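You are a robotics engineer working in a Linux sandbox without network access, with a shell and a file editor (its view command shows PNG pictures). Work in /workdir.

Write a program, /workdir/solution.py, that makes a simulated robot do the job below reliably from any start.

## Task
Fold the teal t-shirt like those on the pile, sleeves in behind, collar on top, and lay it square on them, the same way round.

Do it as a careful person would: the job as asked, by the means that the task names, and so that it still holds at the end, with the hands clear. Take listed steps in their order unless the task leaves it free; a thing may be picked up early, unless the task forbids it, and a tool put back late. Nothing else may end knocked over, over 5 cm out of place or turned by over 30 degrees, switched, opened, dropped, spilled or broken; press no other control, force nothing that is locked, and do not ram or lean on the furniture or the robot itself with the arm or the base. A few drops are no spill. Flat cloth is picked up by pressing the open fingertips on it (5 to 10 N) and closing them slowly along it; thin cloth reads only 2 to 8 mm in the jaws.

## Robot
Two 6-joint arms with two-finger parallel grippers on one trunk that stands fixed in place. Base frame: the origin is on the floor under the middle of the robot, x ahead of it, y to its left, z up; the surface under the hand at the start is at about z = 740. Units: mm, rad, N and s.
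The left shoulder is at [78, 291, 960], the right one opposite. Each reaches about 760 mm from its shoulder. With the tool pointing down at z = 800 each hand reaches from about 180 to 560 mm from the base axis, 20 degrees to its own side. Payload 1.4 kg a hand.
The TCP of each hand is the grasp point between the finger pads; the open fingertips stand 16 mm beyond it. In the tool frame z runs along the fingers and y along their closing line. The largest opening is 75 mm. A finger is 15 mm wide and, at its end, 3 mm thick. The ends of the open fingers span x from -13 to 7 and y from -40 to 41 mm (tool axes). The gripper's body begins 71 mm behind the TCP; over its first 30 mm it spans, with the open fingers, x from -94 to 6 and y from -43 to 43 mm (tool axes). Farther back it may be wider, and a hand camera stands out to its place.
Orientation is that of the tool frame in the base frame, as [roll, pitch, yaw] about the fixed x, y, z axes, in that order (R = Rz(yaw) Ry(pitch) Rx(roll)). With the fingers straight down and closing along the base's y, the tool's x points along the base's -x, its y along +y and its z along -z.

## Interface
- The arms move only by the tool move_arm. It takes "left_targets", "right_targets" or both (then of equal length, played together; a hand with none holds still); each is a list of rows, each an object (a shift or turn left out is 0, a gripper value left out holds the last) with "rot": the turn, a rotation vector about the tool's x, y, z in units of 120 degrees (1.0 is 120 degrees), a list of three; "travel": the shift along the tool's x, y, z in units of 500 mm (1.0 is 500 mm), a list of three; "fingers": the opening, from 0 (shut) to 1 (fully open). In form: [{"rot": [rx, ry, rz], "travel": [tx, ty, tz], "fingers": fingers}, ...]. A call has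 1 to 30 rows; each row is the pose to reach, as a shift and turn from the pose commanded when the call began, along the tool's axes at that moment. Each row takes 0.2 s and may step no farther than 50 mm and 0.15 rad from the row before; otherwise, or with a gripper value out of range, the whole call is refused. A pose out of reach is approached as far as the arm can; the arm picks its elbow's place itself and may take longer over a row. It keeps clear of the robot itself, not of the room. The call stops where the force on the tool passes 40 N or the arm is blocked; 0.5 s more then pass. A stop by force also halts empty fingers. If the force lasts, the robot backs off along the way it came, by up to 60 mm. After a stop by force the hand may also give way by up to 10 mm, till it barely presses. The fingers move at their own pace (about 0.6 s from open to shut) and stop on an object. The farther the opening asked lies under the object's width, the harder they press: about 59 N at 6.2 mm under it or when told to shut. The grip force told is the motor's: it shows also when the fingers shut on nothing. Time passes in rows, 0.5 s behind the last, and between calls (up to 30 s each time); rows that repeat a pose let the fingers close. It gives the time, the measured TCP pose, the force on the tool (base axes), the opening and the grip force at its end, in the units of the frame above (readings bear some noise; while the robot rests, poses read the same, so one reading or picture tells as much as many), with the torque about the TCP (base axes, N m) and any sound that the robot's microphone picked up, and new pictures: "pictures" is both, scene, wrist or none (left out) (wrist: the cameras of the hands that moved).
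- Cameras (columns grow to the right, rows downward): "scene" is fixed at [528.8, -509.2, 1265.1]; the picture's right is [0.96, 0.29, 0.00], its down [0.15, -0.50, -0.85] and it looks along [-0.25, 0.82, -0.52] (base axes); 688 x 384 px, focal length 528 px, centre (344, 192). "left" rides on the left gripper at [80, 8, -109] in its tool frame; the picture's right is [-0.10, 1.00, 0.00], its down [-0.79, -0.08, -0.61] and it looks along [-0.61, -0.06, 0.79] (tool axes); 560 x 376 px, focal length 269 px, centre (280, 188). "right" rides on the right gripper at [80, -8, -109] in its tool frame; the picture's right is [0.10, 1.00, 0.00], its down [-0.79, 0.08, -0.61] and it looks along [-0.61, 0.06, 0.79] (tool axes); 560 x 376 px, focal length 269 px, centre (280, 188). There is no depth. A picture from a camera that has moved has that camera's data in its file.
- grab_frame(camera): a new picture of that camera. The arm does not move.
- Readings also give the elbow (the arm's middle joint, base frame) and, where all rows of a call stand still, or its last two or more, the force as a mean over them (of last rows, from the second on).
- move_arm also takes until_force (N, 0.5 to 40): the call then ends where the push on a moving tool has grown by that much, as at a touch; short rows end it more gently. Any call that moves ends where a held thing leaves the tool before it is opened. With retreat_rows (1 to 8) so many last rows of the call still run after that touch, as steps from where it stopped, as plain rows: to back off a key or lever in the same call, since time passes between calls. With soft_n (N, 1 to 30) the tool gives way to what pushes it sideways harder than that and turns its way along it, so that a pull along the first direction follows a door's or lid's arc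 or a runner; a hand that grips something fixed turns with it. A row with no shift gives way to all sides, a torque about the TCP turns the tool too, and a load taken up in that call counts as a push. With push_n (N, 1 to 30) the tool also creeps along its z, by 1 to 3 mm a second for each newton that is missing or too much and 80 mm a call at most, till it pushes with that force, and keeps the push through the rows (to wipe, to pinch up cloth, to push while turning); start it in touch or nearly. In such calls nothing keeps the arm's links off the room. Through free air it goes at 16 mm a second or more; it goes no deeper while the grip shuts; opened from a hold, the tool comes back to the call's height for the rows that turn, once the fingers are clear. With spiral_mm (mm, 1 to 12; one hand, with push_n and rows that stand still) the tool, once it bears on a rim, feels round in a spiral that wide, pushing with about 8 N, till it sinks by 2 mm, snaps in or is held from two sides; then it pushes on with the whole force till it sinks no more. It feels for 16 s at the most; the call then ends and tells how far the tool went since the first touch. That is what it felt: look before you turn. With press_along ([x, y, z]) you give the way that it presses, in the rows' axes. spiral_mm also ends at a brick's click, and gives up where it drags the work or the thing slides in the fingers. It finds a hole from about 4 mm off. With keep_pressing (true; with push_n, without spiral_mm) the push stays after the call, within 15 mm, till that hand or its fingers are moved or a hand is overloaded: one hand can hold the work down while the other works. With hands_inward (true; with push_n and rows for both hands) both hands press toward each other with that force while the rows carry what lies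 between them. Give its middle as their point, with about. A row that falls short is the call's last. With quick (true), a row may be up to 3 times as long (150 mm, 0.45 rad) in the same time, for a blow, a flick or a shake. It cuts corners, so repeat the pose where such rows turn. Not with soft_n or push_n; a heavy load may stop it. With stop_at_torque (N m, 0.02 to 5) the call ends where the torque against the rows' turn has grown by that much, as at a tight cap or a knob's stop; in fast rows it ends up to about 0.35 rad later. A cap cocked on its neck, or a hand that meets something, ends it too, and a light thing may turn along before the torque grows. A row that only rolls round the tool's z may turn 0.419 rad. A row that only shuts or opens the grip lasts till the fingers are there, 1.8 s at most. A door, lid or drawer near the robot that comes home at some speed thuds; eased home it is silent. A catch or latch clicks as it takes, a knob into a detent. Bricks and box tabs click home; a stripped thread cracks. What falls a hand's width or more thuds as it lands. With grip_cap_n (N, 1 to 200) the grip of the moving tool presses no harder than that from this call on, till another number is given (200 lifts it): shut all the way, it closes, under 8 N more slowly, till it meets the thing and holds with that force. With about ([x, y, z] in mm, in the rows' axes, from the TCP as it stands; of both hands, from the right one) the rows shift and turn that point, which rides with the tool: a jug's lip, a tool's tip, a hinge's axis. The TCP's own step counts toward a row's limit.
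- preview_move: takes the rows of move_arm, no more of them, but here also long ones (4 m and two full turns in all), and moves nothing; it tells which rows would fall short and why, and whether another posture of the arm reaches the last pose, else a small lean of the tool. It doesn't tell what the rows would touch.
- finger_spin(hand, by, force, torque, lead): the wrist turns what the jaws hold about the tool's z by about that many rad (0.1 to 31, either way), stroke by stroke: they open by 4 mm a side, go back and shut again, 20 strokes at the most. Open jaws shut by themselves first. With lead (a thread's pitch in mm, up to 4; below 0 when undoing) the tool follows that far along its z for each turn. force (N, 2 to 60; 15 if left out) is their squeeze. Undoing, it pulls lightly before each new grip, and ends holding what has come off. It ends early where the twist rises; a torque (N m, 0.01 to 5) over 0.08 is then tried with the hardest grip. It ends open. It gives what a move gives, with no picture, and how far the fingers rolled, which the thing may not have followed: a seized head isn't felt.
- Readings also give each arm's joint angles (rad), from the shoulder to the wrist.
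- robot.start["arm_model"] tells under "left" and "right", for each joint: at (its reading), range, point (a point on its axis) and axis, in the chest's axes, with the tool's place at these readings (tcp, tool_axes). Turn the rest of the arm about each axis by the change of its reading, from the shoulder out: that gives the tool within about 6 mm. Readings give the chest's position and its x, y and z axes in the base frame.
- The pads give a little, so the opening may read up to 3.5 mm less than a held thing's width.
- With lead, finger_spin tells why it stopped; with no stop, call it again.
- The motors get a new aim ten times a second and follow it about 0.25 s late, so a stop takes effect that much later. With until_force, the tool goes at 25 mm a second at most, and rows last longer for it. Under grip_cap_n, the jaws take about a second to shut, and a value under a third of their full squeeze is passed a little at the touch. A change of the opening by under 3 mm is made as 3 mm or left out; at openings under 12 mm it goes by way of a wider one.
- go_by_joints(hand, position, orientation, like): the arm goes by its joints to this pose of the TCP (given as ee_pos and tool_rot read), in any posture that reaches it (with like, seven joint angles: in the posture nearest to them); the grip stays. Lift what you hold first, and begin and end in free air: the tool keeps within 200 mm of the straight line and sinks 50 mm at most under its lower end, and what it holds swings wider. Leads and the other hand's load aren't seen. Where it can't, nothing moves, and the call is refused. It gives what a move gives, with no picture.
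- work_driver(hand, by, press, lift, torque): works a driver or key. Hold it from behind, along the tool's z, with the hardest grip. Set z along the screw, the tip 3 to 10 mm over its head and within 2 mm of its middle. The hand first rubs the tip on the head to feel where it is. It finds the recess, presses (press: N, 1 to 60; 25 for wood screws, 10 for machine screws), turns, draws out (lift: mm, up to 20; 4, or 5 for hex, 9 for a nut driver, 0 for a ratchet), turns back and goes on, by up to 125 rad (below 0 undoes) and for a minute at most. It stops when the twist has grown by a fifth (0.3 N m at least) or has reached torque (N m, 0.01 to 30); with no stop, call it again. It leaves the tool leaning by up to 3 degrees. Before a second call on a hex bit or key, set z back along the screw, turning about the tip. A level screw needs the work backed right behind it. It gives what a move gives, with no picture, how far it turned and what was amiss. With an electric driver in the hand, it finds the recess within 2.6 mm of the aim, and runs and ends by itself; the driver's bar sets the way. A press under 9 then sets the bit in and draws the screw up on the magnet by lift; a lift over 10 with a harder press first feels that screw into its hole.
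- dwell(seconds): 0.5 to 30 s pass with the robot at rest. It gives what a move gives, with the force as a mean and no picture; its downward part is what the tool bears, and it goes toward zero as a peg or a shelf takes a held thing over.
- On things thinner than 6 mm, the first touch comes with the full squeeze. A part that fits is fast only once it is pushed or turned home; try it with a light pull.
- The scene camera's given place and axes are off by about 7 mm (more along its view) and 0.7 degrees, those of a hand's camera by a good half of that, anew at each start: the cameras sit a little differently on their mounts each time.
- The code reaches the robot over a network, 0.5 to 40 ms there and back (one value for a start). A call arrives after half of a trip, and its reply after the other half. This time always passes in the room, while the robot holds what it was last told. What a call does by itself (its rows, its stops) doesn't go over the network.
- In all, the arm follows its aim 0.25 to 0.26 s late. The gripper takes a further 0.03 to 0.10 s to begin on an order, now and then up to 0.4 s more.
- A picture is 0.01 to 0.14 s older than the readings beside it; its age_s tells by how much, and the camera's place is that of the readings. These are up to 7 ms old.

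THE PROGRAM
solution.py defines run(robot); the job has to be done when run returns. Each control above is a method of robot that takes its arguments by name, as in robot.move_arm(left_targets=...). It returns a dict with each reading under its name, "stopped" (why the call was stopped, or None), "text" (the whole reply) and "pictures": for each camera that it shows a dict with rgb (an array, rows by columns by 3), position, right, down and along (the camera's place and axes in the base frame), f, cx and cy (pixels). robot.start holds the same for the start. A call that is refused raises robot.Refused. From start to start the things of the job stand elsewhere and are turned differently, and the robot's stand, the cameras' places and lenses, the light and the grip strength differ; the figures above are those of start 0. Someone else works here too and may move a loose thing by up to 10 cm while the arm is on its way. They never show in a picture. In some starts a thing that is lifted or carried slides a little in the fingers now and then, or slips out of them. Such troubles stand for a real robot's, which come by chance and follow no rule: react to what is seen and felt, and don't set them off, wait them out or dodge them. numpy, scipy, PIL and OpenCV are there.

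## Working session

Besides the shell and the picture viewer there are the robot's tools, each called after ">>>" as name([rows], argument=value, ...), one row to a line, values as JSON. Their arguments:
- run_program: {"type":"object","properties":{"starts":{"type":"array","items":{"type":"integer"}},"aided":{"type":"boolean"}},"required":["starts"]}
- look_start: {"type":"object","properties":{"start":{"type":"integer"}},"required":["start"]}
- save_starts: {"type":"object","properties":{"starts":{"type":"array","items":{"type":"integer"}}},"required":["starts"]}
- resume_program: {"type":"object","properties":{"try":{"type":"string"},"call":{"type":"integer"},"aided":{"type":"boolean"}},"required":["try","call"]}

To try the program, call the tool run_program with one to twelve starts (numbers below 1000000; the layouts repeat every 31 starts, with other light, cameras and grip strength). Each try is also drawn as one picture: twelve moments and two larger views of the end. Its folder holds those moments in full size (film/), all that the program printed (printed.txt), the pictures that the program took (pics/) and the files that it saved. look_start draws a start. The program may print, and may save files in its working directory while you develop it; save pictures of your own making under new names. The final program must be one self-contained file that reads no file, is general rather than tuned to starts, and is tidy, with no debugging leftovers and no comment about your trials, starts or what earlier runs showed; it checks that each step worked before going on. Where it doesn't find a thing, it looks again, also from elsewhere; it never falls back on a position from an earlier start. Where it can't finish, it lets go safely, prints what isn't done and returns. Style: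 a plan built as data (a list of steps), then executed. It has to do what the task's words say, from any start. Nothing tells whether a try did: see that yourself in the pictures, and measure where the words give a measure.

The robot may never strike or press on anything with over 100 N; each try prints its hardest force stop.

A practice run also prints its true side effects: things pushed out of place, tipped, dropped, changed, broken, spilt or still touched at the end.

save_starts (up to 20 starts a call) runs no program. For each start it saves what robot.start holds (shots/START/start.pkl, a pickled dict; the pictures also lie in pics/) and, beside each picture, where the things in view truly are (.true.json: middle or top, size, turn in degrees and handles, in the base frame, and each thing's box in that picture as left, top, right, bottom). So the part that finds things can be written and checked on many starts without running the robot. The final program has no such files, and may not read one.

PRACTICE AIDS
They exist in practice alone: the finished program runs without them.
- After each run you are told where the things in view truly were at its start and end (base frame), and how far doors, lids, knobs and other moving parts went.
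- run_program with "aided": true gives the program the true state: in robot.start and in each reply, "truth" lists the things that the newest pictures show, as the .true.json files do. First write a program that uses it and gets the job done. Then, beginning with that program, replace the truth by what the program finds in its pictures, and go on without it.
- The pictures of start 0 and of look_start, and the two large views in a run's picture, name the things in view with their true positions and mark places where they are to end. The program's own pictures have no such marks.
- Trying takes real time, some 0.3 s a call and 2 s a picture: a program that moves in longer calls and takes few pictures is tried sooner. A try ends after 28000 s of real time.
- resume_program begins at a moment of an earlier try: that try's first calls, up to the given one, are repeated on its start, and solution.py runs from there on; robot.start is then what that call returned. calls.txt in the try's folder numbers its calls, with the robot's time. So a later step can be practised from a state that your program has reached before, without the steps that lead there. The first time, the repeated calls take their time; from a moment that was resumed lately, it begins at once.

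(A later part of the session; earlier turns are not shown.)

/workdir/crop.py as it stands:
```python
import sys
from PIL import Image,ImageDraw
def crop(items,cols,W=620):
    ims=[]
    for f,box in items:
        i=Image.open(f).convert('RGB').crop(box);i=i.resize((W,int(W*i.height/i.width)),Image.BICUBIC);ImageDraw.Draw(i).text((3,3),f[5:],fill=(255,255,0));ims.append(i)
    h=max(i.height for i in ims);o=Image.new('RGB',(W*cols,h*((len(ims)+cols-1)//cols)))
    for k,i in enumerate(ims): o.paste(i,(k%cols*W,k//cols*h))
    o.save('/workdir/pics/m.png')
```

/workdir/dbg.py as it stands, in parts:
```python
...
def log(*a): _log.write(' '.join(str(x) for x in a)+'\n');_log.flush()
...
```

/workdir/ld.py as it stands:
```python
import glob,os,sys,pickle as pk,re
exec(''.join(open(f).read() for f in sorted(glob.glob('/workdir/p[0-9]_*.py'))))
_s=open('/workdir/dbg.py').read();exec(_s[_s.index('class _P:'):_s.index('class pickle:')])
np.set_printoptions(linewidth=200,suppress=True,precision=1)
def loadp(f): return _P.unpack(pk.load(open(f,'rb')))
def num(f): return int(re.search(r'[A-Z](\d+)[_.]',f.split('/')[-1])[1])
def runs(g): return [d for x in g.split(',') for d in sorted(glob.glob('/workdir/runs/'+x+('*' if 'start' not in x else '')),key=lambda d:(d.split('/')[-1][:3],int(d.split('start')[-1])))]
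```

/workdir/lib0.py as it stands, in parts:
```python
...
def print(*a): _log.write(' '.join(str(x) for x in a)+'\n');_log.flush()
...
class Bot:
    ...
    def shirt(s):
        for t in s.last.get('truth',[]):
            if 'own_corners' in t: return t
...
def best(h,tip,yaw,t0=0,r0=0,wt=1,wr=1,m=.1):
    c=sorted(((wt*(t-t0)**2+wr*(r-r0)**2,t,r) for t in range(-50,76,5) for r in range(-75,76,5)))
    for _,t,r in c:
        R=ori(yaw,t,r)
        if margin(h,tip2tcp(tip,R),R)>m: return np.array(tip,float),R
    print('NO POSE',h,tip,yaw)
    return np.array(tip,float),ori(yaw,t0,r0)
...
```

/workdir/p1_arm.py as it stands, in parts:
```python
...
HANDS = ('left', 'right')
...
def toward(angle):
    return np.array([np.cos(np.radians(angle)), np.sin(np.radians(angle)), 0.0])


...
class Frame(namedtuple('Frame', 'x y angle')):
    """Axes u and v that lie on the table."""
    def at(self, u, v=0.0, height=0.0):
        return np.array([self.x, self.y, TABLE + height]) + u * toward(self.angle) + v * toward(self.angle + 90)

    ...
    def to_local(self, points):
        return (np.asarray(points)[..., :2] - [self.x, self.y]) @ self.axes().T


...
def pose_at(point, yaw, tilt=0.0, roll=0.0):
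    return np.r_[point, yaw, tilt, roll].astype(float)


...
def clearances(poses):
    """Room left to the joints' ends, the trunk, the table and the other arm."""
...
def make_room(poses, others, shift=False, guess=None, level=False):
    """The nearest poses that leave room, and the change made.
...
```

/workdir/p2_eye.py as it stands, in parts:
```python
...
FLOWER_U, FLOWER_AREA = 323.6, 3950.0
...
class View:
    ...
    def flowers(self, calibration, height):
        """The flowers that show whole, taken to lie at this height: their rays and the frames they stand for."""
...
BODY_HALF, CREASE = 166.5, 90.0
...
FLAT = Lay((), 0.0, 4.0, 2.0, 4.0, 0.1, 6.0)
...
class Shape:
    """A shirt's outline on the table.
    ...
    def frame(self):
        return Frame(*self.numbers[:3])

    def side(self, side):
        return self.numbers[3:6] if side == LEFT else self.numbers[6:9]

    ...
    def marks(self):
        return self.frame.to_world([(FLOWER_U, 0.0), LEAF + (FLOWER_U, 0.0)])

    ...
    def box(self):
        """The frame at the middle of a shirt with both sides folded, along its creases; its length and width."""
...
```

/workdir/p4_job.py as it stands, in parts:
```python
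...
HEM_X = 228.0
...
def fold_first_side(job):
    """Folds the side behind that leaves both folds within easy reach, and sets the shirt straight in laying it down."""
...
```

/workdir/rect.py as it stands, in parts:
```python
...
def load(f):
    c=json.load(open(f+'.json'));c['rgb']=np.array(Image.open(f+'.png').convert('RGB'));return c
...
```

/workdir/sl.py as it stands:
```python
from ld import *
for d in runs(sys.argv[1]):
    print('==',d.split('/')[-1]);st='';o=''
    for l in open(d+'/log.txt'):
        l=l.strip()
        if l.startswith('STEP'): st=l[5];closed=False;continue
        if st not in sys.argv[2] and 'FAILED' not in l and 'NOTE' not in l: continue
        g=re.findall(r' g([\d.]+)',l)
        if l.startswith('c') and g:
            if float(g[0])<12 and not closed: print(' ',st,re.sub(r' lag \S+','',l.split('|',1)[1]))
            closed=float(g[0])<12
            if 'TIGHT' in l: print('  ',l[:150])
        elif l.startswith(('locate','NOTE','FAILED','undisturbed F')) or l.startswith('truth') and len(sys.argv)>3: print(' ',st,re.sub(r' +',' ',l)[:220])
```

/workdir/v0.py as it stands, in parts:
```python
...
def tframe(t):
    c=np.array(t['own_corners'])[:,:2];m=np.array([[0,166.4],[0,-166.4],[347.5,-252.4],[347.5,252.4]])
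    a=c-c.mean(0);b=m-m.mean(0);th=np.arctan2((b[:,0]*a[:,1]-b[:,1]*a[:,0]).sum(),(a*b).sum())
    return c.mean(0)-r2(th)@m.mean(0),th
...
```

View /workdir/pics/m.png

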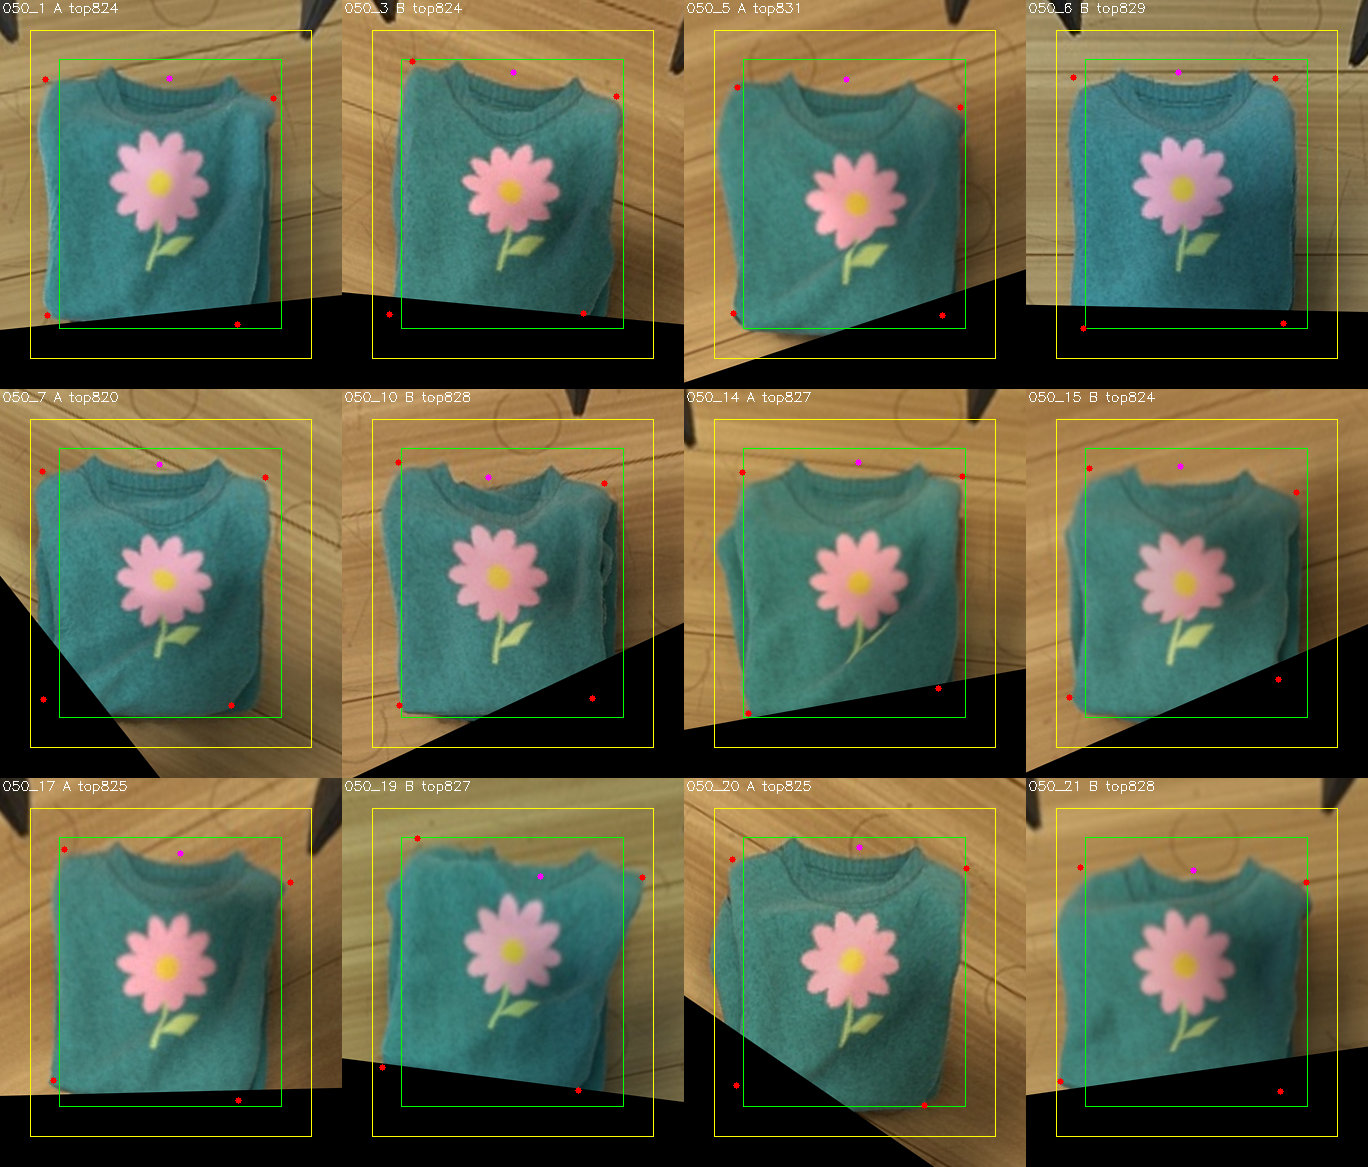

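```bash
cd /workdir && for r in 050_start19 050_start7 050_start17 050_start21 050_start10; do echo $r; sed -n '/STEP H/,/END H/p' runs/$r/log.txt | grep " c[0-9]" | cut -c1-110 | sed -n '5,15p'; done; grep -B8 -A6 NOTE runs/050*/log.txt | cut -c1-200; for d in runs/050*; do awk -v d=$d '/STEP/{s=$2} /undisturbed False/{printf "%s %s; ", d,s}' $d/log.txt; done
```

```text
050_start19
   c55 t122   | r 393,-66,746,-2,-1,11 lag -1,1,21,-0,-0,1 F-4,-2,9 g49.0
   c56 t123 [H1]  | r 397,-56,748,-2,-0,13 lag 3,12,23,0,1,3 F-3,-1,10 g5.6
   c57 t125 [H2]  | r 392,-47,862,-3,-1,19 lag -2,-3,-9,-1,-1,-1 F-1,0,-3 g5.6
   c58 t130 [H3]  | r 496,-469,875,-12,10,19 lag 3,-2,2,1,1,-1 F-2,2,-1 g5.3
   c59 t133   | l 434,-205,945,-80,47,1 lag 0,-0,7,-0,1,1 F-8,8,-3 g75.0
   c61 t135 [H4]  | r 479,-567,909,-15,22,18 lag -1,3,-8,-0,-1,0 F-3,4,-4 g5.3
   c63 t138 [H5]  | r 474,-632,826,-14,24,16 lag 2,2,4,1,0,-0 F1,0,0 g5.3
   c65 t139 [H6]  | r 473,-643,802,-14,25,14 lag 6,4,9,1,1,1 F-1,2,1 g5.6
   c66 t140   | r 471,-647,801,-15,24,13 lag 4,1,8,0,1,-0 F0,-0,1 g22.6
   c67 t141   | r 451,-650,820,-15,23,14 lag 3,2,-8,-0,-0,0 F6,-6,-0 g22.6
   c68 t142   | r 442,-644,896,-15,26,13 lag -0,1,-9,0,-1,0 F-3,4,-2 g22.6
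050_start7
   c48 t120   | r 395,-66,743,-0,-0,10 lag 4,2,20,0,1,0 F-1,-3,10 g49.0
   c49 t122 [H1]  | r 397,-54,744,-0,-1,13 lag 5,15,22,0,0,3 F-1,-0,8 g6.0
   c50 t124 [H2]  | r 388,-47,859,-0,-1,19 lag -2,-4,-11,-0,-1,-1 F-0,-0,-3 g6.0
   c51 t131 [H3]  | r 334,-483,870,26,-0,20 lag 1,0,1,-1,0,-0 F-4,3,-1 g5.8
   c52 t133   | l 312,-202,943,-80,45,0 lag -1,3,3,-0,-0,0 F-3,7,-2 g74.6
   c54 t135 [H4]  | r 368,-539,888,26,2,16 lag 0,2,1,-1,0,-0 F0,1,-1 g5.8
   c56 t138 [H5]  | r 415,-614,813,27,9,11 lag -2,5,2,-1,-1,1 F3,-3,0 g5.8
   c58 t139 [H6]  | r 421,-622,796,27,9,10 lag -4,9,9,-1,0,2 F3,-2,4 g6.0
   c59 t145   | r 426,-628,793,27,9,8 lag 1,3,7,-0,0,0 F1,0,2 g22.8
   c60 t146   | r 423,-636,818,28,10,7 lag 1,3,-6,0,-0,1 F-1,3,-1 g22.8
   c61 t147   | r 413,-626,890,28,11,5 lag 4,-2,-4,0,-0,-0 F-3,3,-4 g22.8
050_start17
   c48 t109   | r 400,-55,743,1,-0,11 lag 6,2,21,0,1,1 F-2,-3,9 g49.0
   c49 t110 [H1]  | r 400,-44,745,1,-1,13 lag 6,13,23,1,1,4 F0,-1,9 g6.7
   c50 t112 [H2]  | r 388,-36,859,0,-2,19 lag -4,-5,-10,-0,-1,-1 F1,-0,-2 g6.5
   c51 t117 [H3]  | r 368,-427,865,-26,-1,19 lag -1,-2,-4,2,0,-1 F6,-4,-0 g6.5
   c52 t120   | l 297,-159,940,-80,45,0 lag -2,5,0,-0,-0,0 F-1,0,-1 g74.9
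   c54 t122 [H4]  | r 340,-495,889,-26,-0,20 lag 1,1,1,1,1,0 F-2,4,-2 g6.5
   c56 t124 [H5]  | r 308,-576,818,-27,-1,20 lag 3,4,4,1,0,0 F-3,6,1 g6.5
   c58 t125 [H6]  | r 304,-589,797,-27,0,20 lag 4,3,6,1,1,0 F-3,8,2 g6.5
   c59 t127   | r 305,-587,797,-26,0,21 lag 6,5,7,2,1,1 F1,-1,0 g22.5
   c60 t128   | r 296,-600,825,-28,-1,20 lag 3,4,-3,-0,-0,1 F-2,5,-1 g22.5
   c61 t129   | r 294,-599,898,-28,0,20 lag 2,3,-7,-0,-1,0 F0,-0,-1 g22.5
050_start21
   c48 t109   | r 388,-107,743,7,-0,10 lag 3,-0,20,-0,1,-0 F0,-1,10 g48.7
   c49 t110 [H1]  | r 386,-93,744,6,-0,14 lag 2,14,21,-1,0,3 F-2,-0,10 g4.8
   c50 t112 [H2]  | r 377,-83,859,7,-2,19 lag -1,-3,-9,-0,-1,-1 F-0,0,-2 g4.5
   c51 t116 [H3]  | r 384,-296,864,-10,-0,20 lag 2,-2,-4,1,0,-1 F4,-0,-0 g4.5
   c52 t118   | l 331,-36,937,-80,45,-0 lag 1,-1,-3,-0,-0,-0 F3,-3,2 g74.8
   c54 t120 [H4]  | r 369,-397,911,-10,0,20 lag 0,1,1,1,1,-0 F-1,0,-1 g4.5
   c56 t122 [H5]  | r 366,-460,812,-11,0,20 lag 2,2,4,1,1,-0 F-2,3,2 g4.5
   c58 t123 [H6]  | r 360,-473,794,-11,-0,21 lag 0,5,6,0,0,1 F0,2,0 g4.5
   c59 t124   | r 360,-474,794,-12,-0,21 lag -0,4,6,0,0,1 F-3,4,1 g22.7
   c60 t125   | r 356,-487,818,-12,-1,21 lag -1,4,-5,-1,-1,0 F1,0,-3 g22.7
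   c61 t126   | r 355,-488,895,-12,1,20 lag -1,1,-6,-0,-1,0 F1,0,-2 g22.7
050_start10
   c48 t114   | r 398,-76,744,5,-0,11 lag 4,2,20,0,1,1 F-2,-1,8 g49.1
   c49 t115 [H1]  | r 396,-64,747,5,-0,14 lag 2,14,22,0,0,4 F-1,1,8 g6.6
   c50 t118 [H2]  | r 387,-55,861,4,-2,19 lag -1,-4,-9,-0,-1,-1 F-3,-2,-3 g6.2
   c51 t121 [H3]  | r 405,-193,866,-9,-1,20 lag -0,-1,-5,2,0,-0 F4,1,-0 g6.2
   c52 t122   | l 353,67,938,-80,45,-0 lag 0,0,-2,-0,-0,-0 F5,-1,1 g74.9
   c54 t124 [H4]  | r 392,-293,905,-10,-1,19 lag -1,-1,-7,0,-0,-1 F-3,2,-2 g6.2
   c56 t127 [H5]  | r 394,-357,821,-10,2,20 lag 4,-3,3,1,1,-1 F1,0,1 g6.2
   c58 t128 [H6]  | r 388,-366,795,-10,0,21 lag 5,0,5,1,1,-0 F-2,4,3 g6.2
   c59 t129   | r 387,-367,795,-11,0,21 lag 5,-1,5,1,1,-0 F-2,2,1 g22.2
   c60 t130   | r 379,-377,820,-12,-2,21 lag -1,4,-7,-1,-1,0 F0,0,-4 g22.2
   c61 t132   | r 379,-377,901,-12,-2,21 lag -1,3,-6,-1,-1,0 F-0,1,-2 g22.2
runs/050_start5/log.txt-   c11 t25   | l 252,92,744,20,-10,-4 lag 28,-11,16,1,4,-4 F4,3,14 g22.3 | r 332,-89,742,19,8,0 lag 39,19,19,-0,8,2 F6,0,11 g22.9
runs/050_start5/log.txt-   c12 t26   | l 239,106,842,19,-1,1 lag -5,0,-6,-0,-1,1 F0,-0,-3 g22.3 | r 310,-106,839,19,-1,-1 lag -3,-2,-5,-0,-1,-1 F1,0,-2 g22.9
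runs/050_start5/log.txt-   c13 t29 [C1]  | l 356,232,1028,-60,19,0 lag -1,0,-1,0,-0,0 F-2,-0,-2 g75.0 | r 355,-81,1026,60,19,-0 lag -1,1,-3,-0,-0,-0 F-3,-1,-2 g74.7
runs/050_start5/log.txt-  locate 3 [254.9 -10.9  21.7  -0.   90.   90.   -0.   90.   90. ] m0.98
runs/050_start5/log.txt-  truth own [[195, 143, 740], [315, -160, 742], [670, -117, 742], [485, 350, 742]] ext [[195, 143], [315, -160], [670, -117], [485, 350]] neck 660,150,742 top 752.0 | piles 452
runs/050_start5/log.txt-  END C call 13 real 59
runs/050_start5/log.txt-STEP D fold the first side and sleeve behind
runs/050_start5/log.txt-   c14 t34   | r 648,47,856,43,50,1 lag -1,-2,7,1,1,-0 F-13,-8,1 g41.5 | l 295,-69,828,40,-11,-2 lag 0,2,3,-0,0,0 F-2,3,1 g40.9
runs/050_start5/log.txt:  NOTE 15 ['right hand out of reach, approached as far as the arm can: row 2 (row 2: the arm would meet the other arm; short by 14.0 mm and 0.0 rad)']
runs/050_start5/log.txt-   c15 t35 [D0] TIGHT-2 | r 649,49,801,43,47,2 lag 0,0,0,0,0,0 F4,2,-0 g41.5 | l 309,-73,786,41,-11,-2 lag 0,0,0,0,0,0 F-3,2,1 g40.9
runs/050_start5/log.txt-  locate 2 [253.9  -7.9  21.8  -0.   90.   90.   -0.   90.   90. ] m0.96
runs/050_start5/log.txt-  undisturbed True
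runs/050_start5/log.txt-   c16 t37  TIGHT-1 | r 649,66,762,46,48,1 lag 1,5,0,-0,-0,-0 F1,1,2 g41.5 | l 314,-72,759,44,-36,-2 lag 3,-1,-1,-0,1,-0 F-4,2,1 g40.9
runs/050_start5/log.txt-   c17 t39   | r 658,69,746,47,51,1 lag 10,13,26,0,3,-1 F-7,-4,5 g41.5 | l 312,-75,746,48,-36,-2 lag 5,-6,25,1,-4,-0 F2,3,9 g41.2
runs/050_start5/log.txt-   c18 t45 [D1]  | r 659,72,747,48,51,1 lag 10,16,26,1,4,-1 F-1,-0,5 g3.1 | l 311,-77,745,48,-37,-3 lag 3,-8,24,1,-4,-1 F0,3,6 g1.9
runs/050_start1 F; runs/050_start1 F; runs/050_start20 F; runs/050_start20 F; runs/050_start5 F; runs/050_start5 F; 
```

```bash
cd /workdir && python3 - <<'E'
from ld import *
from crop import crop
L=[]
for s in (6,10,21,19,20):
    d='runs/050_start%d'%s
    fs=sorted(glob.glob(d+'/H*_left.jpg'),key=num)[-3:];o=num(fs[-1])
    L+=[(f,(170,10,430,200)) for f in fs]+[(d+'/H%d_right.jpg'%k,(130,0,430,219)) for k in (o+1,o+2)]
crop(L,5,340)
E
```

```text
(no output)
```

View /workdir/pics/m.png

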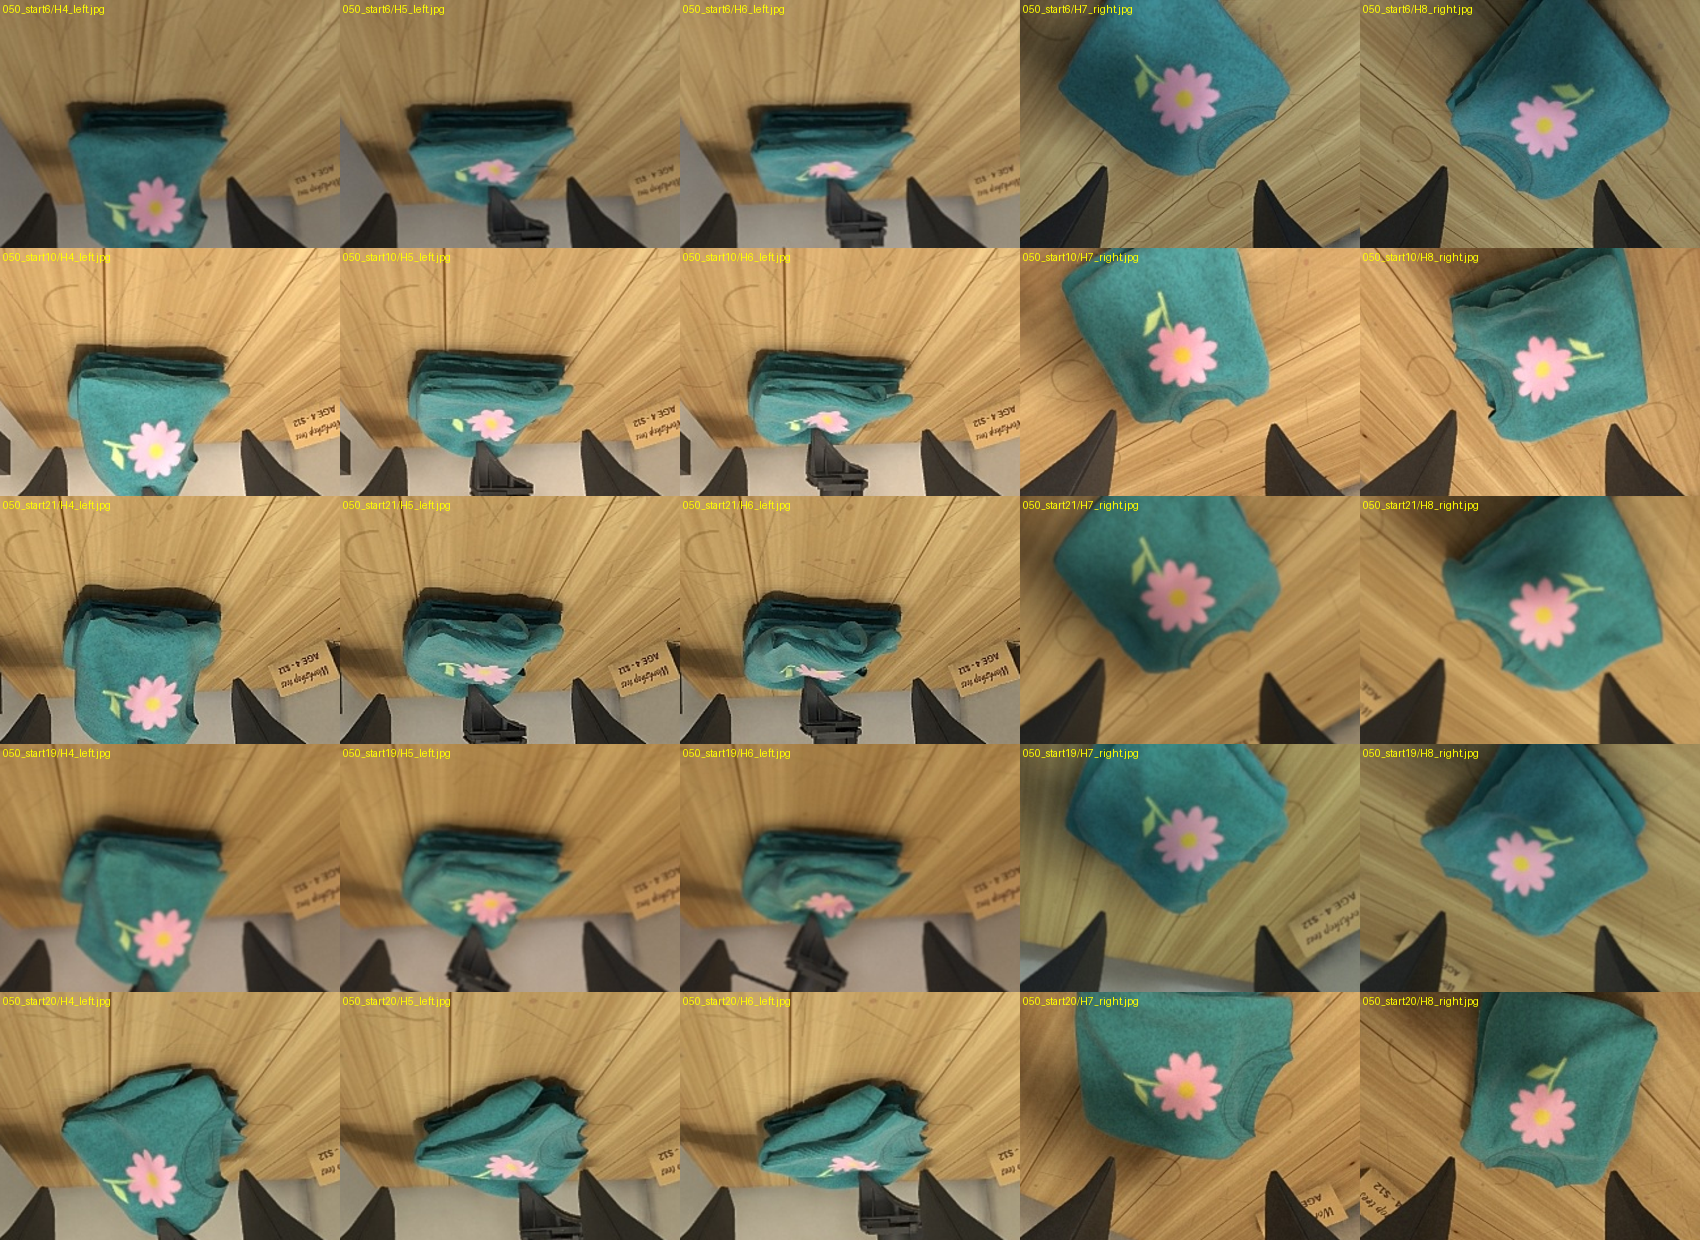

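```bash
cd /workdir && python3 - <<'E'
from ld import *
from crop import crop
L=[]
for s in (21,20,6,19):
    d='runs/050_start%d'%s
    f=sorted(glob.glob(d+'/F*_left.jpg'),key=num)[-1]
    L+=[(f,(150,0,410,180)),(f.replace('left','right'),(150,0,410,180)),(d+'/H2_right.jpg',(100,0,460,250)),(d+'/H3_right.jpg',(100,0,460,250))]
crop(L,4,420)
E
python3 sl.py 050_start20 F; python3 sl.py 050_start5 D
```

```text
== 050_start20
  F undisturbed False
  F locate 3 [228.1 16.2 0.2 -4.6 80.4 74.1 6.2 80.5 78.5] m0.85 box [451.5 15.7 -0.1 445.2 156.7]
  F undisturbed False
  F  l 441,67,744,-90,38,2 F-1,2,10 g5.1 | r 441,-35,747,90,38,-2 F-1,-1,10 g3.7
  F locate 3 [ 73. 27.9 -1.5 200.4 82.4 99.4 203.5 89.5 96.3] m0.82 box [396.8 18.6 -0.3 244.1 183.8]
== 050_start5
  D NOTE 15 ['right hand out of reach, approached as far as the arm can: row 2 (row 2: the arm would meet the other arm; short by 14.0 mm and 0.0 rad)']
   c15 t35 [D0] TIGHT-2 | r 649,49,801,43,47,2 lag 0,0,0,0,0,0 F4,2,-0 g41.5 | l 309,-73,786,41,-11,-2 lag 0,0,0,0,0,0 F-3,2,1 g40.9
  D locate 2 [253.9 -7.9 21.8 -0. 90. 90. -0. 90. 90. ] m0.96
   c16 t37  TIGHT-1 | r 649,66,762,46,48,1 lag 1,5,0,-0,-0,-0 F1,1,2 g41.5 | l 314,-72,759,44,-36,-2 lag 3,-1,-1,-0,1,-0 F-4,2,1 g40.9
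  D  r 659,72,747,48,51,1 F-1,-0,5 g3.1 | l 311,-77,745,48,-37,-3 F0,3,6 g1.9
  D locate 3 [228.2 -42.9 3.8 16.7 90. 90. 8.5 53.9 82.1] m0.86
```

View /workdir/pics/m.png

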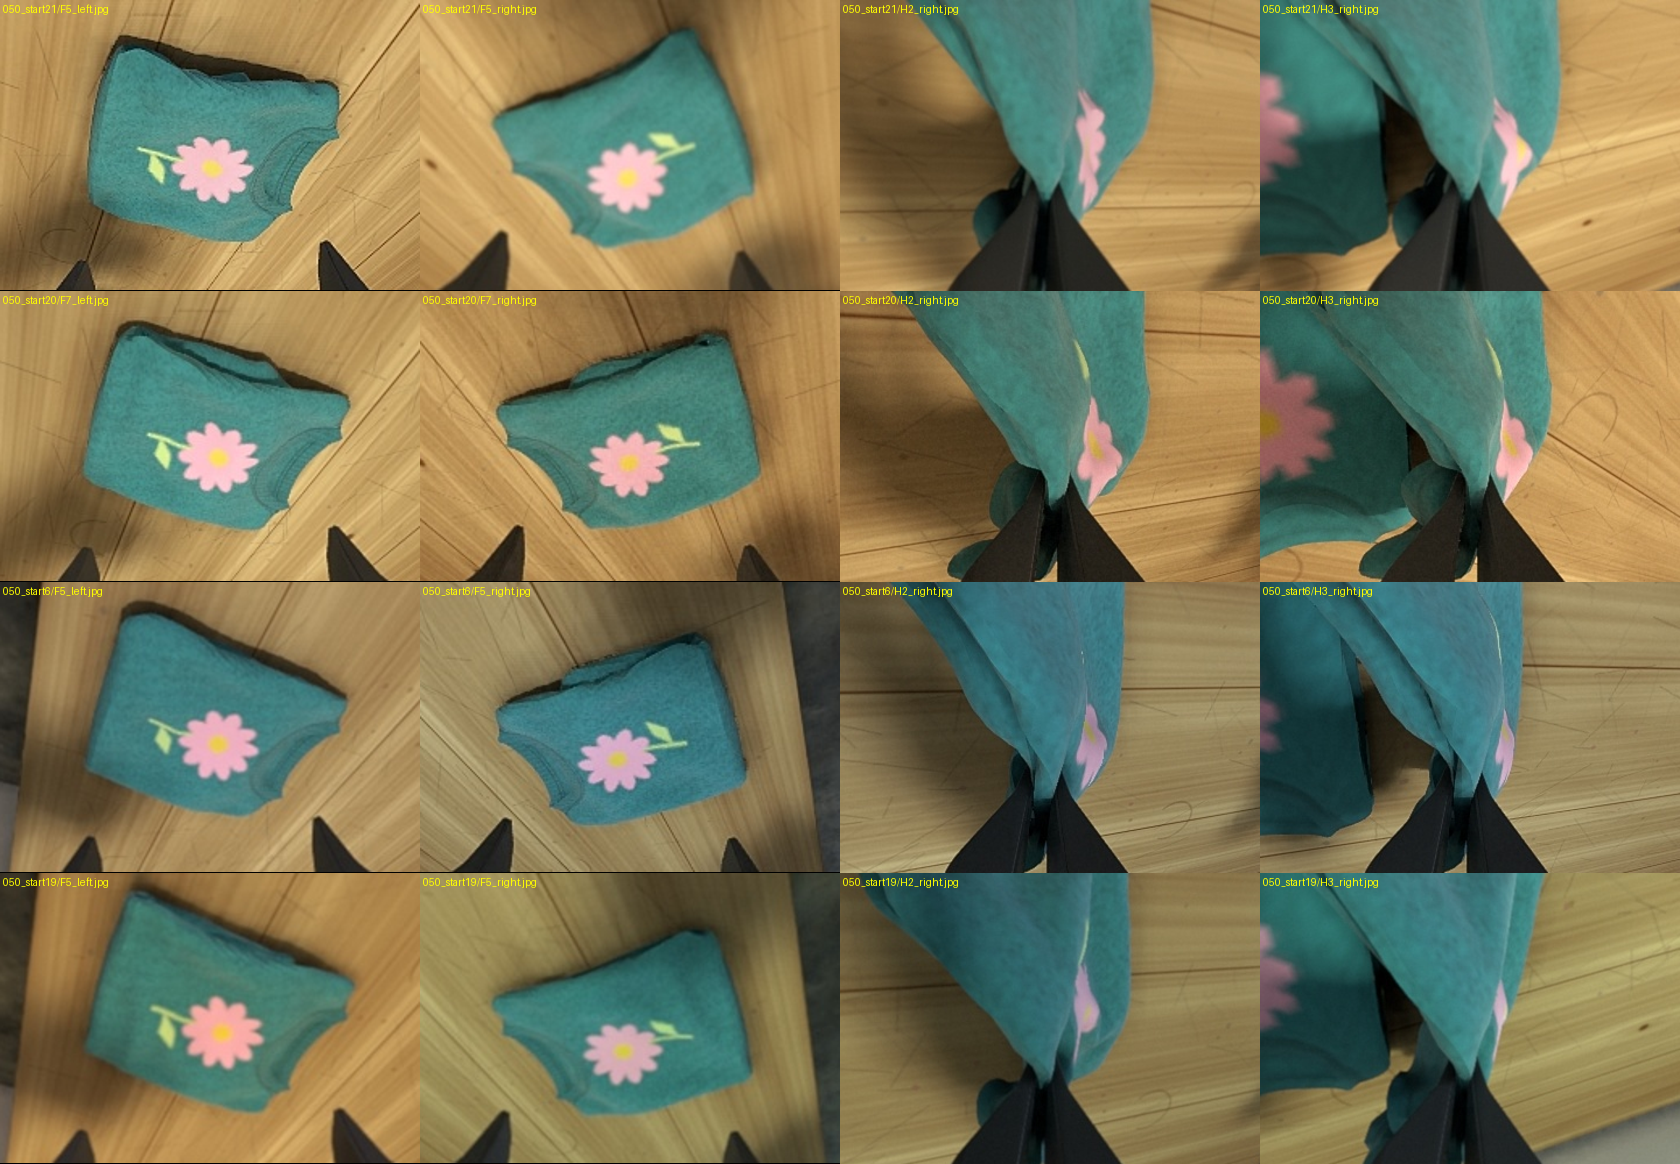

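```bash
cd /workdir && cat > h1.py <<'E'
exec(open('/workdir/ld.py').read())
import json
from v0 import tframe
def start(n):
    t=[t for t in json.load(open(f'/workdir/shots/{n}/pics/000_left.true.json'))['things'] if 'own_corners' in t][0];o,a=tframe(t);a=np.degrees(a)
    near=max(HEM_X,190+BODY_HALF*abs(np.sin(np.radians(a))));o=np.array(o)
    if o[0]-near>=25: o=o-(o[0]-near-4)*toward(.9*a)[:2];a*=1.12
    return Frame(*o,a)
def hands(frame,side,far,inward=0,height=0,roll=0,tilt=20):
    near=[h for h in HANDS if h!=far][0]
    return {far:pose_at(frame.at(392,side*(81-inward),height),frame.angle,tilt,-side*roll),near:pose_at(frame.at(30,side*(79-inward),height),frame.angle,-8,-side*roll/2)}
def show(p,level=False):
    q,c=make_room(p,{},level=level);return ' '.join('%4.0f'%x for x in c)+' c%3.0f'%clearances(q).min()
if __name__=='__main__':
  for n in (0,2,3,5,7,12,13,15,18,26,27,30,16):
    fr=start(n)
    class J: shirt=Shape(FLAT,fr)
    fold_side=lambda job,side,line,l:(side,l(job.shirt.frame))
    s,e=fold_first_side(J);print(n,np.round(fr),'LR'[s<0],'land %.0f'%e.y)
    for far in HANDS[::s]:
        print('     far',far[0],'| pinch',show(hands(fr,s,far,0,-18),1),'| hover',show(hands(fr,s,far,0,44),1),'| top',show(hands(fr,s,far,150,190,0,35)),'| end',show(hands(e,s,far,-15,8,25,35)))
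E
python3 h1.py
```

```text
0 [232. -12.   9.] R land -8
     far r | pinch    5   15    0   14  -11   -0 c 15 | hover    6   15    0   19  -12   -0 c 14 | top    4   22   10    1   14   -8 c 15 | end    0    0    0    0    2   -2 c 15
     far l | pinch   -8   28   -0   -0    5    0 c 15 | hover   -6   30   -0   -0    8    0 c 15 | top   -1    3   -2   -1   -0    4 c 15 | end  -11   24  -17   -4    2   10 c 15
2 [251. -30.  -6.] L land 0
     far l | pinch   -9   22   -0  -14   -3    0 c 15 | hover  -11   22   -0  -16   -3    0 c 14 | top   -6   34   -9   -1   14    6 c 15 | end    0    0    0   -0    1    1 c 15
     far r | pinch    5   29    0    0    9   -0 c 15 | hover    6   28    0    0    9   -0 c 15 | top    1    2    3    2    3  -12 c 15 | end   11   22   18    4    3   -9 c 15
3 [236.  17.  13.] R land 0
     far r | pinch   11   22    0   21  -11   -0 c 14 | hover   12   22    0   21   -6   -0 c 14 | top    5   31   10    1   16   -7 c 15 | end    0    0    0    0    1   -1 c 15
     far l | pinch   -3   23   -0    0    0    0 c 15 | hover   -3   24   -0    0    0    0 c 15 | top   -1    3   -2   -1    4    5 c 15 | end  -11   22  -18   -4    3    9 c 15
5 [250. -12.  21.] R land -1
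     far r | pinch   19   26    1   15   -6   -2 c  3 | hover   13   30    2   13    2   -3 c-11 | top    6   30   13    2   11  -14 c 15 | end    0    0    0    0    1   -1 c 15
     far l | pinch   -4   24   -0    0    0    0 c 15 | hover   -4   25   -0    0    0    0 c 15 | top    0    0    0   -0    5    2 c 15 | end  -11   22  -18   -4    2    9 c 15
7 [ 243. -132.    4.] L land 0
     far l | pinch   -3   25   -0   -0    1   -0 c 15 | hover   -4   25   -0   -0    3   -0 c 15 | top  -14   44  -15   -0    3    1 c 15 | end    0    0    0   -0    1    1 c 15
     far r | pinch    4   17    0    8   -7   -0 c 15 | hover    6   17    0   14   -9   -0 c 15 | top    3   10    6    5    5  -25 c 14 | end   11   22   18    4    3   -9 c 15
12 [232. 122.   1.] R land 0
     far r | pinch   12   25    0    1    2    0 c 15 | hover    5   27    0    0   11   -0 c 15 | top   15   45   14    0    2   -1 c 15 | end    0    0    0    0    1   -1 c 15
     far l | pinch   -2   15   -0   -2   -5    0 c 15 | hover   -4   20   -0   -3   -3    0 c 15 | top   -1    9   -4   -4    7   21 c 15 | end  -11   22  -18   -4    3    9 c 15
13 [252. -41.  22.] R land -30
     far r | pinch   16   25    0   32  -26   -0 c 14 | hover   12   25    1   25  -11   -2 c  3 | top    5   25   12    3   10  -18 c 15 | end    0    0    0    0    6   -5 c 15
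     far l | pinch   -7   28   -0   -0    1    0 c 15 | hover   -6   28   -0   -0    2    0 c 15 | top    0    0    0   -0    3    1 c 15 | end  -15   25  -22   -1    5    2 c 15
15 [220. -52.  18.] R land -43
     far r | pinch    4   14    0   17  -25   -0 c 15 | hover    6   14    0   20  -28   -0 c 15 | top    3   16   12    2   13  -11 c 15 | end    0    0    0    1    7   -8 c 15
     far l | pinch   -5   27   -0   -0    0    0 c 15 | hover   -5   28   -0   -0    0    0 c 15 | top    0    0    0    0    0    0 c 18 | end  -17   25  -28   -0    1    0 c 14
18 [233. -17.  15.] R land -10
     far r | pinch   10   19    0   21   -9   -0 c 15 | hover   10   19    0   24  -18   -0 c 15 | top    5   24   10    2   11  -12 c 15 | end    0    0    0    0    3   -2 c 15
     far l | pinch   -4   27   -0   -0    0   -0 c 15 | hover   -5   27   -0   -0    2    0 c 15 | top   -0    1   -1   -0    3    2 c 15 | end  -11   24  -18   -3    3    9 c 15
26 [247.  -4.  20.] R land 0
     far r | pinch   21   28    0   32  -26   -0 c 14 | hover   27   29    1   26   -7   -1 c  7 | top    6   31   10    1   12  -13 c 15 | end    0    0    0    0    1   -1 c 15
     far l | pinch   -4   24   -0    0    0    0 c 15 | hover   -4   24   -0    0    0    0 c 15 | top    0    0    0   -0    6    2 c 15 | end  -11   22  -18   -4    3    9 c 15
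27 [275. -89.  23.] L land 63
     far l | pinch   -0    3   -0    0    0    0 c 15 | hover   -0    4   -0    0    0    0 c 15 | top   -6   26  -11   -0    3    2 c 15 | end    0    0    0   -1    7   12 c 15
     far r | pinch   28   32    1    3    6   -2 c -2 | hover   24   33    2   11   10   -3 c  1 | top   -0   14    0   -1    7  -10 c-34 | end   14   25   43    0    0    0 c 14
30 [ 232. -107.   -3.] L land 0
     far l | pinch  -10   25   -0   -0    2   -0 c 15 | hover   -4   27   -0   -0   12    0 c 15 | top  -14   43  -13   -0    3    1 c 15 | end    0    0    0   -0    1    1 c 15
     far r | pinch    2   15    0    1   -4   -0 c 15 | hover    3   18    0    3   -5   -0 c 15 | top    1    9    3    2    9  -19 c 15 | end   11   22   18    4    3   -9 c 15
16 [ 273. -167.   29.] L land 22
     far l | pinch   -0    2   -0    0    0    0 c 15 | hover   -0    4   -0    0    0    0 c 15 | top  -10   31  -15    0    0    0 c 15 | end    0    0    0   -0    3    5 c 15
     far r | pinch    8   19    0   22  -23   -0 c 15 | hover    8   19    0   24  -25   -0 c 15 | top   -1   11   -3    6  -14  -21 c-29 | end   14   25   19    2    4   -6 c 15
```

```bash
cd /workdir && cat > fs.py <<'E'
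from ld import *
for d in runs(sys.argv[1]):
    try: C,D,E,F=[loadp(d+f'/state{s}.pkl')[-1] for s in 'CDEF']
    except Exception as e: print(d,'incomplete');continue
    s=D.shirt.lay.folded[0];lg=open(d+'/log.txt').read()
    t=re.findall(r'truth own (.*) ext (.*) neck (\S+) top (\S+) ',lg.split('END E')[0])[-1];fr=E.shirt.box()[0];nk=fr.to_local(np.array(eval(t[2])));ext=fr.to_local(np.array(eval(t[1])));far=ext[ext[:,0]>0];near=ext[ext[:,0]<0];top=t[3][:3]
    t=re.findall(r'truth own (.*) ext (.*) neck (\S+) top (\S+) ',lg.split('END F')[0])[-1];fr=F.shirt.box()[0];nf=fr.to_local(np.array(eval(t[2])))
    f=lambda a:','.join('%3.0f'%x for x in a)
    gaps=' '.join('/'.join(re.findall(r' g([\d.]+)',[l for l in lg.split('STEP '+st)[1].split('\n') if re.search(r' g\d\.',l)][0])) for st in 'DEFH' if 'STEP '+st in lg)
    print(d[-11:],'LR'[s<0],'C',f(C.shirt.numbers[:3]),'D',f(D.shirt.numbers[:3]),'|',f(D.shirt.side(s)[1:]),'E',f(E.shirt.numbers[:3]),'1st',f(E.shirt.side(s)[1:]),'2nd',f(E.shirt.side(-s)[1:]),'a%4.1f'%E.shirt.box()[0].angle,'neck %3.0f %3.0f'%(nk[1],nf[1]),'w %.0f %.0f'%(np.ptp(near[:,1]),np.ptp(far[:,1])),'top',top,gaps)
E
python3 fs.py 050; python3 tv.py '050*' E 1.6
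```

```text
/050_start1 L C 231,  3, -4 D 226, 24, -1 |  81, 78 E 227,-11,  2 1st 102, 80 2nd  74, 87 a-0.5 neck  -3  -1 w 184 176 top 767 3.3/4.0 3.3/3.8 8.2/3.6 5.8
/050_start3 R C 237, 15, 13 D 221,-38,  4 |  60, 80 E 214,-23,  5 1st  75, 86 2nd  86, 83 a 3.7 neck   3   1 w 166 176 top 766 3.2/3.6 3.9/4.1 5.1/3.7 5.8
/050_start5 R C 255,-11, 22 D 228,-43,  4 |  54, 82 E 236,-37,  5 1st  70, 81 2nd  88, 90 a 4.5 neck   7   1 w 160 167 top 773 3.1/1.9 4.0/3.1 4.7/5.3 7.4
/050_start6 L C 235,-78,  0 D 223, 30, -2 |  81, 81 E 219,  1,  0 1st  90, 82 2nd  76, 93 a-1.3 neck   0  -1 w 170 170 top 764 3.6/3.6 3.2/4.4 4.8/4.0 8.0
/050_start7 L C 246,-135,  5 D 232, 29, -1 |  76, 75 E 222, -0,  2 1st  87, 74 2nd  72, 84 a-0.1 neck  -2   5 w 172 168 top 765 3.4/4.1 3.6/3.6 7.0/4.1 6.0
050_start10 R C 227, 54,  5 D 220,-28,  2 |  74, 81 E 218,-16,  4 1st  77, 93 2nd  86, 79 a 2.2 neck  12  12 w 178 178 top 762 3.1/3.9 3.5/4.3 4.3/5.1 6.6
050_start14 R C 235,115, -2 D 225,-36,  3 |  79, 70 E 218,-10,  1 1st  87, 81 2nd  74, 89 a 2.7 neck  -1  -5 w 164 178 top 765 3.2/4.4 3.2/4.8 6.4/4.4 5.6
050_start15 R C 225,-51, 18 D 219,-77,  4 |  69, 82 E 217,-61,  4 1st  76, 88 2nd  79, 81 a 3.4 neck   6   5 w 160 173 top 764 3.5/4.1 3.8/4.3 6.2/4.6 6.2
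050_start17 L C 186,-104,  0 D 227, 34, -1 |  79, 74 E 228, 17, -1 1st  87, 78 2nd  81, 87 a-1.6 neck  -2   1 w 169 176 top 765 3.6/3.8 4.0/3.4 4.0/4.0 6.7
050_start19 L C 235,-33, -2 D 224, 28, -2 |  76, 76 E 220,  3, -0 1st  84, 81 2nd  77, 77 a-0.7 neck  -7   2 w 168 179 top 767 3.4/4.0 3.1/4.7 4.0/3.7 5.6
050_start20 L C 248,-52,  9 D 226, 35,  0 |  78, 74 E 228, 16,  0 1st  82, 73 2nd  80, 79 a-0.0 neck   4   4 w 166 162 top 766 4.1/3.7 3.1/3.7 5.1/3.7 8.2
050_start21 R C 181, 27, -6 D 211,-52,  3 |  85, 81 E 206,-37,  3 1st  83, 90 2nd  86, 90 a 2.7 neck   5   6 w 173 173 top 768 3.4/3.6 3.9/3.9 4.2/4.5 4.8
```

View /workdir/pics/m.png

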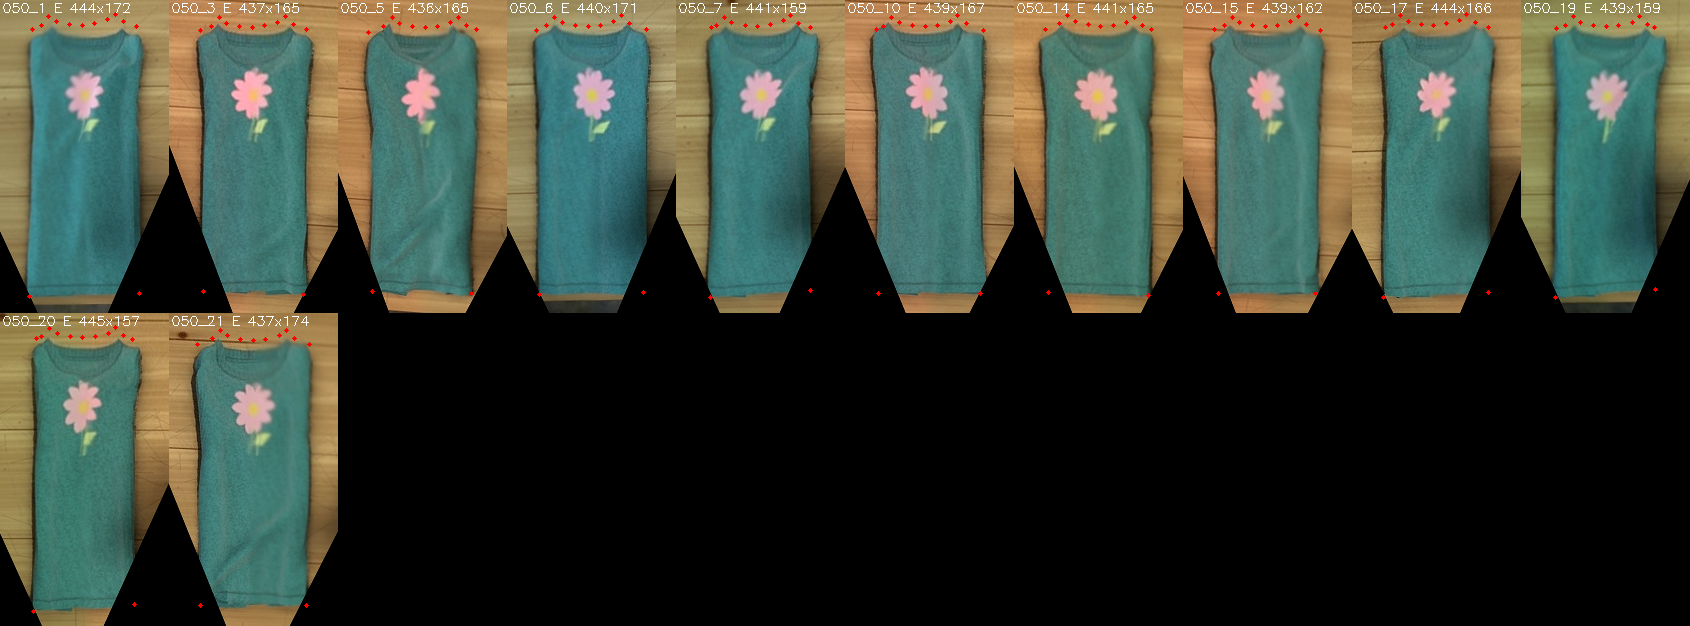

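```bash
cd /workdir && python3 - <<'E'
from ld import *
for st in 'DEF':
    H=[]
    for d in runs('050'):
        f=sorted(glob.glob(f'{d}/fit_{st}*.pkl'),key=num)[-1];views,guess,cal,others,sh=loadp(f);v={x.name:x for x in views};best=[]
        for h in range(0,50,2):
            a,b=[[fr.at(FLOWER_U) for _,fr in v[k].flowers(cal,h) if np.linalg.norm(fr.at(FLOWER_U)[:2]-sh.marks()[0])<60] for k in HANDS]
            if a and b: best.append((np.linalg.norm(a[0]-b[0]),h))
        H.append(min(best)[1] if best else -1)
    print(st,H)
H=[]
for d in runs('050'):
    f=sorted(glob.glob(f'{d}/fit_G*.pkl'),key=num)[-1];views,guess,cal,others,sh=loadp(f);v=[x for x in views if x.name=='right'];best=[]
    for h in range(10,70,2):
        a,b=[[fr.at(FLOWER_U) for _,fr in k.flowers(cal,h) if np.linalg.norm(fr.at(FLOWER_U)[:2]-sh.marks()[0])<60] for k in v]
        if a and b: best.append((np.linalg.norm(a[0]-b[0]),h))
    H.append(min(best)[1] if best else -1)
print('pile',H)
E
```

```text
D [16, 14, 22, 10, 12, 14, 14, 14, 16, 10, 16, 16]
E [26, 22, 26, 20, 20, 20, 18, 24, 22, -1, 26, 20]
F [32, 28, 38, 26, 28, 30, 28, 30, 26, 26, 32, 32]
pile [36, 36, 36, 36, 40, 36, 36, 34, 38, 30, 38, 36]
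```

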